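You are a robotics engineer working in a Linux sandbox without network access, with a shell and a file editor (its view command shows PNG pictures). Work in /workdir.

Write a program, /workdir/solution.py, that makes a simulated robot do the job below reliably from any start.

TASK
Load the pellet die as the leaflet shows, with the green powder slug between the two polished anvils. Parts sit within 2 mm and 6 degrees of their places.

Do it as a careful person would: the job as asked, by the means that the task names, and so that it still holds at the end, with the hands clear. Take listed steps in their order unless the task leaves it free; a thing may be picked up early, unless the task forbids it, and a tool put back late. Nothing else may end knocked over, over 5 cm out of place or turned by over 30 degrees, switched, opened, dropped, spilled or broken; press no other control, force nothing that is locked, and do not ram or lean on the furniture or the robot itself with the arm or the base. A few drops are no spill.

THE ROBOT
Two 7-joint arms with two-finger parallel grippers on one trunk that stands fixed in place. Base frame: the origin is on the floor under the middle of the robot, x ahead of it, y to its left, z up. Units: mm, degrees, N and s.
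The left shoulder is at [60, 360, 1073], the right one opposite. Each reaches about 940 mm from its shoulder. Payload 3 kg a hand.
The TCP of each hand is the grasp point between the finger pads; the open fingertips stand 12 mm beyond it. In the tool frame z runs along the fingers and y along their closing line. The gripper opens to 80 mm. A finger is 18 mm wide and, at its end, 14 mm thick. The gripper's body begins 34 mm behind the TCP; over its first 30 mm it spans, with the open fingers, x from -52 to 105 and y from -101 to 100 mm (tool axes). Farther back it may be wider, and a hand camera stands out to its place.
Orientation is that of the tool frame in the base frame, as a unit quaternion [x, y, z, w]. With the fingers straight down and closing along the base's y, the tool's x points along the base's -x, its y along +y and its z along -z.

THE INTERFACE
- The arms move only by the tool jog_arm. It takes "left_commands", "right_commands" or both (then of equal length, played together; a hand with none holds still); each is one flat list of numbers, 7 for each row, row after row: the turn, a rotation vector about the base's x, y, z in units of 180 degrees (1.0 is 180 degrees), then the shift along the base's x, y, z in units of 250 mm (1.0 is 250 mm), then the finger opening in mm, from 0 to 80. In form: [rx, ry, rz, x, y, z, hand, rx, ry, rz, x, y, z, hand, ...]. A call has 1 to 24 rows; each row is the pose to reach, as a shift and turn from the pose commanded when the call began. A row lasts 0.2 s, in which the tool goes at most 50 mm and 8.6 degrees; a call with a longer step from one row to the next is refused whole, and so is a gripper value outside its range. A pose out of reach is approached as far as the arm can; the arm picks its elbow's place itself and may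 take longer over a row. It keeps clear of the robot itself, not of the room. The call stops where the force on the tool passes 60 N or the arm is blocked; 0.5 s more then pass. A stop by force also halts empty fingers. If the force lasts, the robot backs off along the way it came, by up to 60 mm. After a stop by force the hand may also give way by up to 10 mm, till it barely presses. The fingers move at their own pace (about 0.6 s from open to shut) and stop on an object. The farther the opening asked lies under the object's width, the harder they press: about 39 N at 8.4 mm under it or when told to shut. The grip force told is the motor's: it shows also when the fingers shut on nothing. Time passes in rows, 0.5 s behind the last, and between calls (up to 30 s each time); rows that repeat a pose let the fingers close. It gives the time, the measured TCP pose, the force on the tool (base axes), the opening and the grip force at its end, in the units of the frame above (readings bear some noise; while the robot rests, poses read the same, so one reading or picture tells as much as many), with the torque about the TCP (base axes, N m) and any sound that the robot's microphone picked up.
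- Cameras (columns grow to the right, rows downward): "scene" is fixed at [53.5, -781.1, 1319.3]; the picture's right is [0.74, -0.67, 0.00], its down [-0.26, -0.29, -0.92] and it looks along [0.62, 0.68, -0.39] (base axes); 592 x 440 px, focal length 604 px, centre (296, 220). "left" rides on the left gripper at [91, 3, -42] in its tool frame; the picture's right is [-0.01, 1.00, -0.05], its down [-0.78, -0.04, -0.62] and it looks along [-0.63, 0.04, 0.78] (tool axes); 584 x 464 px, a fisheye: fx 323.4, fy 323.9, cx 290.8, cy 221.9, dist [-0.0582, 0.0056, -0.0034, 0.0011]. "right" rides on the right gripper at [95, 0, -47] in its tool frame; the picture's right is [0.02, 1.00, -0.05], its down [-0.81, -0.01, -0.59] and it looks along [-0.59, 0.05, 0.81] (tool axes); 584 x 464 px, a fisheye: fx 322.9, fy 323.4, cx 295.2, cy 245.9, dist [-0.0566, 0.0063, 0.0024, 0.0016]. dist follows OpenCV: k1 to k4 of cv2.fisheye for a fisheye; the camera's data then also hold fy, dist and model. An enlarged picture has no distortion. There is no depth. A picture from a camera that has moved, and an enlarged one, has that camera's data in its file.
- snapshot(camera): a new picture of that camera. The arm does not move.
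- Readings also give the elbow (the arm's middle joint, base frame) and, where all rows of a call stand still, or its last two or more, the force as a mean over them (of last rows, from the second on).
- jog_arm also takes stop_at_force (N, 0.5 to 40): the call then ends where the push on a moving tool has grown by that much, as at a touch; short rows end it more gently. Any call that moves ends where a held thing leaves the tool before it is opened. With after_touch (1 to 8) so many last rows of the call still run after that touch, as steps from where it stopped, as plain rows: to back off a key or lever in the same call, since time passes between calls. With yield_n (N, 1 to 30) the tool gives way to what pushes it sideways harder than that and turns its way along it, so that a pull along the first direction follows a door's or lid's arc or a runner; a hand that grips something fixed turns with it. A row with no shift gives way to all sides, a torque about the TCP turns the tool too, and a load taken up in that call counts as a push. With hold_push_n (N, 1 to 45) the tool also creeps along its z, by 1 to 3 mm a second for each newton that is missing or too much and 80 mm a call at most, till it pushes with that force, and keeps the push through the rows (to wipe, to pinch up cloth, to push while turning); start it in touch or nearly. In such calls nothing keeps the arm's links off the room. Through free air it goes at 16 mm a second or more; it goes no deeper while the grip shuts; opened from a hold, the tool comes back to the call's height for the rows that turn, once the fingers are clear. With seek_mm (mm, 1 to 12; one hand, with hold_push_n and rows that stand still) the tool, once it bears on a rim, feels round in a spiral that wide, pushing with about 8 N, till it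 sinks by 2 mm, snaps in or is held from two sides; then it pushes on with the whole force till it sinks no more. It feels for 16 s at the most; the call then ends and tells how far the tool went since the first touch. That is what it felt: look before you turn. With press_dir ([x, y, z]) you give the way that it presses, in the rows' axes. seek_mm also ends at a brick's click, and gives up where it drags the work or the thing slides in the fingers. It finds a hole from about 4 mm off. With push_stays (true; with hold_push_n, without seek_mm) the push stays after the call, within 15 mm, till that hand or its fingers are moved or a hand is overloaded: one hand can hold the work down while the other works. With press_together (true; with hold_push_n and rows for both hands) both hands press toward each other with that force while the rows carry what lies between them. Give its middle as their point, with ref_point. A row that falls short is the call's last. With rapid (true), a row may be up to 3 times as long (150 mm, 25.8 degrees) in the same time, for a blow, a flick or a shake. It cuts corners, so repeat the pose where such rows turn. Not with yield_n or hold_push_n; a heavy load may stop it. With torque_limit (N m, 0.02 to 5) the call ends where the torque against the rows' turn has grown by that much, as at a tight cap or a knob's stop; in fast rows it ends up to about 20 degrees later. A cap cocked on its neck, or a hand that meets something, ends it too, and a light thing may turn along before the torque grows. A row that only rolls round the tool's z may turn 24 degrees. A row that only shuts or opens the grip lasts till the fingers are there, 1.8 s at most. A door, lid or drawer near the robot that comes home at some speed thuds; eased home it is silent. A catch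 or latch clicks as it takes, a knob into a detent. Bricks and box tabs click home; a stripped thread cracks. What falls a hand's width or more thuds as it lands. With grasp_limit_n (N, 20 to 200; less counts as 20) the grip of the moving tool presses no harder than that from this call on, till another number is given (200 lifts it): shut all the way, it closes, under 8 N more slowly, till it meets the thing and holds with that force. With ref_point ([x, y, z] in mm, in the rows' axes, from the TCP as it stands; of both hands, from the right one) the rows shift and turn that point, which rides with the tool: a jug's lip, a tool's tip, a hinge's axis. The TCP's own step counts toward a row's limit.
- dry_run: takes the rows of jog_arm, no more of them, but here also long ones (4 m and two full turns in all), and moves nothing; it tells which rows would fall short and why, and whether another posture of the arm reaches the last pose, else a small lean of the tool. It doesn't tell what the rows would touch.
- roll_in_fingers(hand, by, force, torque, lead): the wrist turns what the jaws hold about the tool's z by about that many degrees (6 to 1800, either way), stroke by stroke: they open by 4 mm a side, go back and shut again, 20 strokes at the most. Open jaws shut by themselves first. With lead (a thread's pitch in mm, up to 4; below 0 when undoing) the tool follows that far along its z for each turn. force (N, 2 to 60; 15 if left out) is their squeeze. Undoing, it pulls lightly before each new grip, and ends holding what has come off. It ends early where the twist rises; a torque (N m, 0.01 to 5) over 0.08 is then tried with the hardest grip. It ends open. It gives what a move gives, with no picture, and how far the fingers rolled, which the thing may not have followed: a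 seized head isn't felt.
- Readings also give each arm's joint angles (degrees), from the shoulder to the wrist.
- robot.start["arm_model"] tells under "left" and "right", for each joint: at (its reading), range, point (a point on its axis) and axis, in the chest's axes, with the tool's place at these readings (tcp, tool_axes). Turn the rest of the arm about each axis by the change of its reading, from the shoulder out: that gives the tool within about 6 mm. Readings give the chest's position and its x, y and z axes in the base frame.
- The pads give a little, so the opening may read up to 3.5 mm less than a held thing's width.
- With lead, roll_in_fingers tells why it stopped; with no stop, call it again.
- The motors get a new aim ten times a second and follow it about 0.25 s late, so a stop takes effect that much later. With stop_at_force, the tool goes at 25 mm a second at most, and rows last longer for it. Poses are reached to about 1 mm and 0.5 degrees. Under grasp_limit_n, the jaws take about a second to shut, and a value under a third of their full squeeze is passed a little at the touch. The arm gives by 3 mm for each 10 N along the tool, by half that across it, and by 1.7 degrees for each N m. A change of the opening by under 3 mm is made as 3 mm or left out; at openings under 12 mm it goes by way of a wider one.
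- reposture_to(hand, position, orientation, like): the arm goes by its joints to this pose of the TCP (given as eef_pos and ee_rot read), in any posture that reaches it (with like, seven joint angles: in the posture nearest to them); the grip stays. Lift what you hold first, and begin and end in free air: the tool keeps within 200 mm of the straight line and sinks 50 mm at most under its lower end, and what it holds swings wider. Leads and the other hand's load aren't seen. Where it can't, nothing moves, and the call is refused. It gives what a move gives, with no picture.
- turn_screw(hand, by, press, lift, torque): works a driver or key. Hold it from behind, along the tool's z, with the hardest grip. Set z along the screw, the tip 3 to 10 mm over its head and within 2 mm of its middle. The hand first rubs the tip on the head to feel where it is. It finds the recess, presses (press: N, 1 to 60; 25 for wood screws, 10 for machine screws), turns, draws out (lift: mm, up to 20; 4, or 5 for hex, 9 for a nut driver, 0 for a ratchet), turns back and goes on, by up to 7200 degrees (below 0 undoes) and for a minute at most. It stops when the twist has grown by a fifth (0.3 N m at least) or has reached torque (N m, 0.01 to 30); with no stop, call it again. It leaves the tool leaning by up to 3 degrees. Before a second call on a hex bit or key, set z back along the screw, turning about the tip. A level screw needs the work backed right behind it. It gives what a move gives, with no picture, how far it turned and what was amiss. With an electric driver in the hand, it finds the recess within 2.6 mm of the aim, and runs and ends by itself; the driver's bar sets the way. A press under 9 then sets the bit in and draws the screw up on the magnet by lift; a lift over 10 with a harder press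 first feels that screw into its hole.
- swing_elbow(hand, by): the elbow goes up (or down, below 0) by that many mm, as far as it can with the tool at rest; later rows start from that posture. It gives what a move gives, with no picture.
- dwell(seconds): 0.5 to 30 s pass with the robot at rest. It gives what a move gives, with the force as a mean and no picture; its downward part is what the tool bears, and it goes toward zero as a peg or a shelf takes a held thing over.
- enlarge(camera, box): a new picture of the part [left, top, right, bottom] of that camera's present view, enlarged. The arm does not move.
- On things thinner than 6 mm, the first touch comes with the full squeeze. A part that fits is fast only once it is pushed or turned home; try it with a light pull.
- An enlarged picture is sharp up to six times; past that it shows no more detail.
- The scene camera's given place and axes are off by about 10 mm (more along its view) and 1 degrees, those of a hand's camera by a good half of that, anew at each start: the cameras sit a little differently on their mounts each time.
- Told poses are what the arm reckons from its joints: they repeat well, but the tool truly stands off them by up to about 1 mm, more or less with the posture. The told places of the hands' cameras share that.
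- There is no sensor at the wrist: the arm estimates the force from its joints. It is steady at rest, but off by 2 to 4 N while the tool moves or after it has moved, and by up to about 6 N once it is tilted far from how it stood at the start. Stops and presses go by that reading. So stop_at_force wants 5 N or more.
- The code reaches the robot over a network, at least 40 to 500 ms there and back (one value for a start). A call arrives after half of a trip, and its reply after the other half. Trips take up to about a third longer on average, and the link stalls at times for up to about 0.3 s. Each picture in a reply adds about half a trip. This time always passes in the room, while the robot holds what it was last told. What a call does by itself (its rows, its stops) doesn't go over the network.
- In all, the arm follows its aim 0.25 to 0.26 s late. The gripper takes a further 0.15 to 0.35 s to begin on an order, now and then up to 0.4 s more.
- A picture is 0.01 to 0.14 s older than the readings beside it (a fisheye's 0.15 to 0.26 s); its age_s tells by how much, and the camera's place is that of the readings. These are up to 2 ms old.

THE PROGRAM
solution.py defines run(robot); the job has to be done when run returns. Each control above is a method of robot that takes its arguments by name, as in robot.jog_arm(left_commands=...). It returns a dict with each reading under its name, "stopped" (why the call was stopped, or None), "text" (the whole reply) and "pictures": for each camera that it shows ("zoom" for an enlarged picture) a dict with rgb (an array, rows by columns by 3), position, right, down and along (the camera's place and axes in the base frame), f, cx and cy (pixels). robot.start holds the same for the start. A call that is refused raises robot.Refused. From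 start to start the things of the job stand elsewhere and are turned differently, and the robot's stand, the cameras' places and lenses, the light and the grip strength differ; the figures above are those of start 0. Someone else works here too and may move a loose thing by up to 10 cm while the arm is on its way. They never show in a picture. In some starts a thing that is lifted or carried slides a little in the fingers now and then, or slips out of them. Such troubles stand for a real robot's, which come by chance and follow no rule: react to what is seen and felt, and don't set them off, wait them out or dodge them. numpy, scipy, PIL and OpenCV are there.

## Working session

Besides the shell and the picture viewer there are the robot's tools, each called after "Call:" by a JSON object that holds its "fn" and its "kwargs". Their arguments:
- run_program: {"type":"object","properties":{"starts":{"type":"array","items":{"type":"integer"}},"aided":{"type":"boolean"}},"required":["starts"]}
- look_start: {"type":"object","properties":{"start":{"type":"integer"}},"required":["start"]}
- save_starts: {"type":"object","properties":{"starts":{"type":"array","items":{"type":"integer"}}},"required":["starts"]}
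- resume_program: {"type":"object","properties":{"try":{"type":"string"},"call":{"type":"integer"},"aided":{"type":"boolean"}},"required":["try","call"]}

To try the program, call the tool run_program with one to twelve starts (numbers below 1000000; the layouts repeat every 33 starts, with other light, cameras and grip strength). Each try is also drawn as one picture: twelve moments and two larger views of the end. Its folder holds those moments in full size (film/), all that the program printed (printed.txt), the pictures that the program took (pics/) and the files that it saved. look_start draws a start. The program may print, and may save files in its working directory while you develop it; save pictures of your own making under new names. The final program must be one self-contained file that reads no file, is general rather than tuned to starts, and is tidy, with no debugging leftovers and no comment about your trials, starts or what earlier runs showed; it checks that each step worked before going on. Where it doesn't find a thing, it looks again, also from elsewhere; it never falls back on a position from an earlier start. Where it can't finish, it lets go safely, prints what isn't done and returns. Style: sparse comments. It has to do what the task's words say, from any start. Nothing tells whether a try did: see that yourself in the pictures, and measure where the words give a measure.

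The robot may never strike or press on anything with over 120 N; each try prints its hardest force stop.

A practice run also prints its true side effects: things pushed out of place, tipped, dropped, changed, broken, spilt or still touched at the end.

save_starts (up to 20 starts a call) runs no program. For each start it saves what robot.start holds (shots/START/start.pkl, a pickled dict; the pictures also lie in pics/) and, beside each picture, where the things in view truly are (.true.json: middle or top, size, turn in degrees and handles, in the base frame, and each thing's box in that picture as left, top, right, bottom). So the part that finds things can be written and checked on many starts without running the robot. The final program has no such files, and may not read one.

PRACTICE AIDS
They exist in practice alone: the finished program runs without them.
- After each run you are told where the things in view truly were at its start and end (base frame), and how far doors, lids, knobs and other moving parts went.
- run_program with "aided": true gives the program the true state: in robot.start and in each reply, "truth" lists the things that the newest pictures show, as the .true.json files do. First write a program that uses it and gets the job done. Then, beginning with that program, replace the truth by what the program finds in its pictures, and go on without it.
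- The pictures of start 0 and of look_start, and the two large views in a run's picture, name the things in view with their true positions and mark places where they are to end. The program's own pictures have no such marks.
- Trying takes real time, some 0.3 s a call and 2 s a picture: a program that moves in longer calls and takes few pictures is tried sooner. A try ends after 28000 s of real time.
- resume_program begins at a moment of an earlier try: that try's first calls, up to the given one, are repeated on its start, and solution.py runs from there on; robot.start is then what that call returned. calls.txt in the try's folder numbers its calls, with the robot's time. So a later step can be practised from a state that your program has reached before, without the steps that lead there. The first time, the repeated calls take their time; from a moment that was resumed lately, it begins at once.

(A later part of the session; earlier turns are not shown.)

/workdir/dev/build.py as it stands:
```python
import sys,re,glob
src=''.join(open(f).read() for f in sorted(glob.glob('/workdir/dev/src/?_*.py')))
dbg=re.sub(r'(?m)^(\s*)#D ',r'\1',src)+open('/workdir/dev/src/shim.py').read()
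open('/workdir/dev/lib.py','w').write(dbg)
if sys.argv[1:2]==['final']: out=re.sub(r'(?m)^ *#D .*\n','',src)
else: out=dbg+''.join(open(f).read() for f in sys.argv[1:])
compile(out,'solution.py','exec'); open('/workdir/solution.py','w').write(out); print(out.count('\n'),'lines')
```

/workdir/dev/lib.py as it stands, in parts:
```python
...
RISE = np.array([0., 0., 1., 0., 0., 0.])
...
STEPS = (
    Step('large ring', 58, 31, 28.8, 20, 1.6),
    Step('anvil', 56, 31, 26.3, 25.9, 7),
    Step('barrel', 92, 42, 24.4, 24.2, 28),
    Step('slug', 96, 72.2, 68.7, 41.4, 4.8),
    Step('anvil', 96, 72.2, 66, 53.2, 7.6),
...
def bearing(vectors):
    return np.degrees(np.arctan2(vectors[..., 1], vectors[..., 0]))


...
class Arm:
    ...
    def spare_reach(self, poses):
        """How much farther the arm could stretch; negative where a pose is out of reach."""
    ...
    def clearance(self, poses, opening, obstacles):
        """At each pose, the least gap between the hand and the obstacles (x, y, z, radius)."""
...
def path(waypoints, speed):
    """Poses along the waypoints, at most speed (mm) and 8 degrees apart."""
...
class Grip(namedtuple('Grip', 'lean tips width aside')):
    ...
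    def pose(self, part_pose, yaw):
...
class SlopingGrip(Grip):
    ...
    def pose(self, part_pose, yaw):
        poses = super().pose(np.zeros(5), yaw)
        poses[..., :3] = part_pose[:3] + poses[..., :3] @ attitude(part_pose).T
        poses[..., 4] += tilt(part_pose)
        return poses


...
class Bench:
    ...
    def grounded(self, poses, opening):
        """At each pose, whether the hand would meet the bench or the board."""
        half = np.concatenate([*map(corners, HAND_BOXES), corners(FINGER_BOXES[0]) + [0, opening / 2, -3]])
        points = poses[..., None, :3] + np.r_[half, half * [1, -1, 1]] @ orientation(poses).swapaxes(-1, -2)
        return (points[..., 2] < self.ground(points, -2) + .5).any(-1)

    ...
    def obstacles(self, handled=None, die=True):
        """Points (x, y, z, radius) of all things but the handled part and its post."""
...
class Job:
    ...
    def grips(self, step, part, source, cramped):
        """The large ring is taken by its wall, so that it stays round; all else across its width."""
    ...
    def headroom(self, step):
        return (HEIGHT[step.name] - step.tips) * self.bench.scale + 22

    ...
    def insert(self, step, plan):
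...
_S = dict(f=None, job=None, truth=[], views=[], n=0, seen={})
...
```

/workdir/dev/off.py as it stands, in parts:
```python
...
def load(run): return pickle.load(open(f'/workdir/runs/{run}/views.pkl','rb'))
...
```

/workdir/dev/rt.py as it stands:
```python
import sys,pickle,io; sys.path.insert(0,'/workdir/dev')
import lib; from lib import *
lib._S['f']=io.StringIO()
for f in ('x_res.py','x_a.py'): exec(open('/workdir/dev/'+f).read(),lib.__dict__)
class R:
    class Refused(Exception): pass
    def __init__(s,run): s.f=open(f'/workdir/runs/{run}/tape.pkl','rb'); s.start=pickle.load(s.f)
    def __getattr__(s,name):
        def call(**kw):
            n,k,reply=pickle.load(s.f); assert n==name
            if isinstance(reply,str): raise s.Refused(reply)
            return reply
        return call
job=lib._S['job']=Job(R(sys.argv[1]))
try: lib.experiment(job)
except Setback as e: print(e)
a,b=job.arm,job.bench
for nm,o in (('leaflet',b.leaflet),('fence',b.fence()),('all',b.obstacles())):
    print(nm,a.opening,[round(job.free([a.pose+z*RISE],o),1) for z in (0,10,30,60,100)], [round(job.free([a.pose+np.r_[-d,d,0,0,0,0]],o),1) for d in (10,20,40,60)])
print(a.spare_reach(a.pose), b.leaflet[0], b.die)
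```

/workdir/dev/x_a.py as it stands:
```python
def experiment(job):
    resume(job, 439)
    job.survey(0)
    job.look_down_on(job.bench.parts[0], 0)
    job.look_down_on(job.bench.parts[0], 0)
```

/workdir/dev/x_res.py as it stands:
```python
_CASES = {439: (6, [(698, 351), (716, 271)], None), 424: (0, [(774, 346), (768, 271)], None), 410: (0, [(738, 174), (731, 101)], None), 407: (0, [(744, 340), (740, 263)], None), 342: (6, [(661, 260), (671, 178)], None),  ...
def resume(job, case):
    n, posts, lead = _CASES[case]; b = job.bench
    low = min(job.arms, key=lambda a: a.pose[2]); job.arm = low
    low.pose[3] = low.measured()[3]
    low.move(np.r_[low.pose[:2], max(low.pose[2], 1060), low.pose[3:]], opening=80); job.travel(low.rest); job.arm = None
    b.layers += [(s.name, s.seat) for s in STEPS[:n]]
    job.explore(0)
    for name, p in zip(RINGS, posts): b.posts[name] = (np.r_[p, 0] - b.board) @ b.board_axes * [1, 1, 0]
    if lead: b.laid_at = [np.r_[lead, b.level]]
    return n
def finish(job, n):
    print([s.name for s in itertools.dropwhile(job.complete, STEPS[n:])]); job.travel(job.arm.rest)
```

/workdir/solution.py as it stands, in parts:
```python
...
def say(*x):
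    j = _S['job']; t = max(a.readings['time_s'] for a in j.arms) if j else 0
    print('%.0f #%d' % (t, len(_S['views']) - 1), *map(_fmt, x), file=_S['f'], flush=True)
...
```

Call:
{"fn": "resume_program", "kwargs": {"try": "090_start439", "call": 349, "aided": true}}

```text
start 439: the program ran to its end; ended at 655 s after 63 calls; force stops 0; side effects: none; picture: runs/091_start439/film.png
truly, at the start (base frame, mm): die foot middle [743.0, 30.0, 870.0], turned -32.0 degrees; large seal ring middle [698.0, 351.0, 876.0], turned -170.0 degrees; polished anvil middle [713.0, 191.0, 873.0], turned 136.0 degrees; die barrel middle [766.0, 384.0, 890.0], turned 7.0 degrees; green powder slug middle [736.0, 151.0, 871.0], turned -165.0 degrees; polished anvil middle [797.0, 242.0, 873.0], turned -71.0 degrees; long plunger middle [803.0, 168.0, 891.0], turned -43.0 degrees; small seal ring middle [716.0, 271.0, 876.0], turned 175.0 degrees; die leaflet middle [800.0, -284.0, 987.0], turned -84.0 degrees; die parts board middle [757.0, 248.0, 866.0], turned -78.0 degrees; chalk suspension tube middle [970.0, -180.0, 902.0], turned -83.0 degrees; hot plate stirrer speed dial middle [957.0, -3.0, 914.0], turned to 66.4 degrees (shut 0.0, open 240.0); settled oxide tube middle [978.0, -249.0, 902.0], turned -83.0 degrees
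truly, at the end (base frame, mm): die foot middle [743.0, 29.0, 870.0], turned -32.0 degrees; large seal ring middle [739.0, 21.0, 878.0], turned -167.0 degrees; die barrel middle [739.0, 22.0, 905.0], turned 2.0 degrees; long plunger middle [739.0, 22.0, 953.0], turned -46.0 degrees; small seal ring middle [817.0, 79.0, 857.0], turned -23.0 degrees; glass rod middle [905.0, 77.0, 857.0], turned -83.0 degrees; hot plate stirrer heat dial middle [944.0, 107.0, 914.0], turned to 98.6 degrees (shut 0.0, open 240.0); hot plate stirrer power switch middle [952.0, 52.0, 906.0], turned to -7.0 degrees (shut -7.0, open 7.0); hot plate stirrer speed dial middle [957.0, -3.0, 914.0], turned to 66.4 degrees (shut 0.0, open 240.0); die parts board middle [758.0, 249.0, 866.0], turned -78.0 degrees; chalk suspension tube middle [962.0, -111.0, 902.0], turned -83.0 degrees; balance tare button middle [958.0, 250.0, 901.0], slid to -0.0 (shut 0.0, open 3.0); chalk suspension tube middle [970.0, -180.0, 902.0], turned -83.0 degrees; die leaflet middle [800.0, -284.0, 987.0], turned -84.0 degrees; main bench first top drawer middle [831.0, 154.0, 682.0], slid to 0.0 (shut 0.0, open 370.0); hot plate stirrer middle [1067.0, 65.0, 1045.0], turned -83.0 degrees
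truly, parts that move: hot plate stirrer speed dial turns from 0 (shut) to 240 (open) degrees: 66.4 at the start, 66.4 to 66.4 on the way, 66.4 at the end; balance tare button slides from 0 (shut) to 3 (open) mm: -0 at the start, -0 to -0 on the way, -0 at the end; hot plate stirrer heat dial turns from 0 (shut) to 240 (open) degrees: 98.6 at the start, 98.6 to 98.6 on the way, 98.6 at the end; balance power switch turns from -7 (shut) to 7 (open) degrees: -7 at the start, -7 to -7 on the way, -7 at the end; hot plate stirrer power switch turns from -7 (shut) to 7 (open) degrees: -7 at the start, -7 to -7 on the way, -7 at the end; balance pan slides from -1 (shut) to 6 (open) mm: -0 at the start, -0 to -0 on the way, -0 at the end; main bench first top drawer slides from 0 (shut) to 370 (open) mm: 0 at the start, 0 to 0 on the way, 0 at the end
```

```bash
cd /workdir && sed -n '1,/^except Setback/p' dev/rt.py > dev/rt2.py && cat >> dev/rt2.py <<'EOF'
for a in job.arms: a.robot=None; a.readings.pop('pictures',None)
job.robot=None; job.first_pictures=[]
pickle.dump(job,open('/workdir/dev/job439.pkl','wb'))
EOF
python3 dev/rt2.py 091_start439 && cat > dev/p439.py <<'EOF'
import sys,pickle,io; sys.path.insert(0,'/workdir/dev')
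import lib; from lib import *
lib._S['f']=io.StringIO()
job=lib._S['job']=pickle.load(open('/workdir/dev/job439.pkl','rb')); b=job.bench; part=b.parts[0]; step=STEPS[6]
np.set_printoptions(precision=1,suppress=True,linewidth=220)
print(part.pose,b.die,b.scale,b.board,b.board_size,(part.pose[:3]-b.board)@b.board_axes, bearing(b.board_axes[:,0]))
for arm in job.arms:
  for grip in sorted(job.grips(step,part,part.pose,True)):
    yaws=bearing(part.pose[:3]-arm.shoulder)+arm.twists
    poses=grip.pose(part.pose,yaws)
    reach=arm.spare_reach(poses); gr=b.grounded(poses,grip.width+10); ob=b.obstacles(part)
    gap=np.minimum(arm.clearance(poses,grip.width+10,ob),arm.clearance(poses+job.headroom(step)*RISE,grip.width+10,ob))
    if reach.max()>6: print(arm.side,grip.lean,[(int(y),int(r),'G' if g else '',int(c)) for y,r,g,c in zip(yaws,reach,gr,gap) if r>6])
    else: print(arm.side,grip.lean,'reach',reach.max().round())
EOF
python3 dev/p439.py
```

```text
[817.3  78.4 854.8   0.    0. ] [737.9  22.3 854.8  -0.    0. ] 1.045926697266492 [757.1 248.3 864.8] [310.3 144.3] [-178.5  -25.1  -10. ] 101.5
left -20 [(83, 12, 'G', -7), (91, 21, 'G', -7), (99, 30, 'G', -2), (107, 37, 'G', -2), (115, 44, 'G', -2), (123, 50, 'G', -2), (131, 54, 'G', -2), (139, 58, 'G', -2), (147, 60, 'G', -2), (155, 61, 'G', -2), (163, 61, 'G', -2), (171, 60, 'G', -2), (179, 58, 'G', -2), (187, 54, 'G', -2), (195, 50, 'G', -2), (203, 44, 'G', -2), (211, 37, 'G', -2), (219, 30, 'G', -2), (227, 21, 'G', -2), (235, 12, 'G', -2)]
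left -15 [(83, 9, 'G', -5), (91, 16, 'G', -5), (99, 22, 'G', -2), (107, 28, 'G', -2), (115, 33, 'G', -2), (123, 37, 'G', -2), (131, 41, 'G', -2), (139, 43, 'G', -2), (147, 45, 'G', -2), (155, 46, 'G', -2), (163, 46, 'G', -2), (171, 45, 'G', -2), (179, 43, 'G', -2), (187, 41, 'G', -2), (195, 37, 'G', -2), (203, 33, 'G', -2), (211, 28, 'G', -2), (219, 22, 'G', -2), (227, 16, 'G', -2), (235, 9, 'G', -2)]
left -12 [(83, 7, '', -5), (91, 13, '', -5), (99, 18, '', -2), (107, 22, '', -2), (115, 27, '', -2), (123, 30, '', -2), (131, 33, 'G', -2), (139, 35, 'G', -2), (147, 37, 'G', -2), (155, 37, 'G', -2), (163, 37, 'G', -2), (171, 37, 'G', -2), (179, 35, 'G', -2), (187, 33, 'G', -2), (195, 30, 'G', -2), (203, 26, 'G', -2), (211, 22, 'G', -2), (219, 18, 'G', -2), (227, 13, 'G', -2), (235, 7, 'G', -2)]
left -8 [(91, 8, '', -5), (99, 12, '', -2), (107, 15, '', -2), (115, 18, '', -2), (123, 20, '', -2), (131, 22, 'G', -2), (139, 23, 'G', -2), (147, 24, 'G', -2), (155, 25, 'G', -2), (163, 25, 'G', -2), (171, 24, 'G', -2), (179, 23, 'G', -2), (187, 22, 'G', -2), (195, 20, 'G', -2), (203, 18, 'G', -2), (211, 15, 'G', -2), (219, 12, 'G', -2), (227, 8, 'G', -2)]
left 0 reach -1.0
left 10 [(-36, 30, 'G', -2), (-28, 31, 'G', -2), (-20, 31, 'G', -2), (-12, 31, 'G', -5), (-4, 30, 'G', -3), (3, 28, 'G', -5), (11, 26, 'G', -4), (19, 24, 'G', -6), (27, 20, 'G', -3), (35, 17, 'G', -2), (43, 13, 'G', 0), (51, 8, 'G', 3), (267, 8, '', -6)]
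left 18 [(-36, 53, 'G', -2), (-28, 55, 'G', -2), (-20, 55, 'G', -2), (-12, 55, 'G', -2), (-4, 53, 'G', -2), (3, 51, 'G', -2), (11, 47, 'G', -2), (19, 42, 'G', -2), (27, 37, 'G', -2), (35, 30, 'G', -2), (43, 23, 'G', -2), (51, 15, 'G', -2), (59, 7, 'G', -2), (259, 7, '', -7), (267, 15, '', -7)]
left 25 [(-36, 72, 'G', -2), (-28, 74, 'G', -2), (-20, 75, 'G', -2), (-12, 74, 'G', -2), (-4, 72, 'G', -2), (3, 69, 'G', -2), (11, 64, 'G', -2), (19, 57, 'G', -2), (27, 50, 'G', -2), (35, 41, 'G', -2), (43, 31, 'G', -2), (51, 20, 'G', -2), (59, 9, 'G', -2), (259, 9, '', -7), (267, 20, '', -7)]
left 32 [(-36, 88, 'G', -2), (-28, 90, 'G', -2), (-20, 91, 'G', -2), (-12, 90, 'G', -2), (-4, 88, 'G', -2), (3, 84, 'G', -2), (11, 78, 'G', -2), (19, 71, 'G', -2), (27, 61, 'G', -2), (35, 50, 'G', -2), (43, 38, 'G', -2), (51, 24, 'G', -2), (59, 10, 'G', -6), (259, 10, 'G', -7), (267, 24, '', -7)]
left 40 [(-36, 102, 'G', -2), (-28, 104, 'G', -2), (-20, 105, 'G', -2), (-12, 104, 'G', -2), (-4, 102, 'G', -2), (3, 97, 'G', -2), (11, 91, 'G', -2), (19, 83, 'G', -2), (27, 72, 'G', -2), (35, 59, 'G', -2), (43, 44, 'G', -2), (51, 27, 'G', -6), (59, 9, 'G', -7), (259, 10, 'G', -7), (267, 27, '', -7)]
left 47 [(-36, 110, 'G', -2), (-28, 111, 'G', -2), (-20, 112, 'G', -2), (-12, 111, 'G', -2), (-4, 110, 'G', -2), (3, 106, 'G', -2), (11, 100, 'G', -2), (19, 91, 'G', -2), (27, 79, 'G', -2), (35, 65, 'G', -2), (43, 48, 'G', -2), (51, 29, 'G', -7), (59, 8, 'G', -7), (259, 8, 'G', -7), (267, 29, 'G', -7)]
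right -20 reach -5.0
right -15 reach -20.0
right -12 reach -29.0
right -8 reach -42.0
right 0 reach -68.0
right 10 reach -35.0
right 18 reach -11.0
right 25 [(375, 6, 'G', -2), (383, 8, 'G', -7), (391, 8, 'G', -7), (399, 7, 'G', -7)]
right 32 [(359, 12, 'G', -2), (367, 18, 'G', -2), (375, 22, 'G', -2), (383, 24, 'G', -7), (391, 24, 'G', -7), (399, 23, 'G', -7), (407, 21, 'G', -7)]
right 40 [(343, 7, 'G', -2), (351, 18, 'G', -2), (359, 26, 'G', -2), (367, 32, 'G', -2), (375, 36, 'G', -2), (383, 38, 'G', -2), (391, 38, 'G', -7), (399, 37, 'G', -7), (407, 35, 'G', -7)]
right 47 [(343, 15, 'G', -2), (351, 26, 'G', -2), (359, 35, 'G', -2), (367, 41, 'G', -2), (375, 44, 'G', -2), (383, 46, 'G', -2), (391, 46, 'G', -7), (399, 45, 'G', -7), (407, 43, 'G', -7)]
```

```bash
cd /workdir && python3 dev/build.py final && md5sum solution.py runs/089_start429/solution.py runs/090_start440/solution.py && python3 -c "import solution; print(callable(solution.run))" && grep -c "#D\|say(\|truth\|pickle\|experiment" solution.py; tail -12 solution.py; grep -c slipped runs/089_*/printed.txt runs/090_*/printed.txt
```

```text
1786 lines
0ae302275047efdb939de60d107ce3b4  solution.py
0ae302275047efdb939de60d107ce3b4  runs/089_start429/solution.py
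0ae302275047efdb939de60d107ce3b4  runs/090_start440/solution.py
True
0

    def run(self):
        left = [step.name for step in itertools.dropwhile(self.complete, STEPS)]
        print(f'Not put in: {", ".join(left)}.' if left else 'The die is loaded.')
        try:
            self.travel(self.arm.rest)
        except (Setback, self.robot.Refused) as trouble:
            print(f'The hand may not be clear: {trouble}.')


def run(robot):
    Job(robot).run()
runs/089_start429/printed.txt:0
runs/089_start430/printed.txt:0
runs/089_start431/printed.txt:1
runs/089_start432/printed.txt:1
runs/089_start433/printed.txt:0
runs/089_start434/printed.txt:3
runs/090_start435/printed.txt:2
runs/090_start436/printed.txt:0
runs/090_start437/printed.txt:0
runs/090_start438/printed.txt:0
runs/090_start439/printed.txt:4
runs/090_start440/printed.txt:0
```

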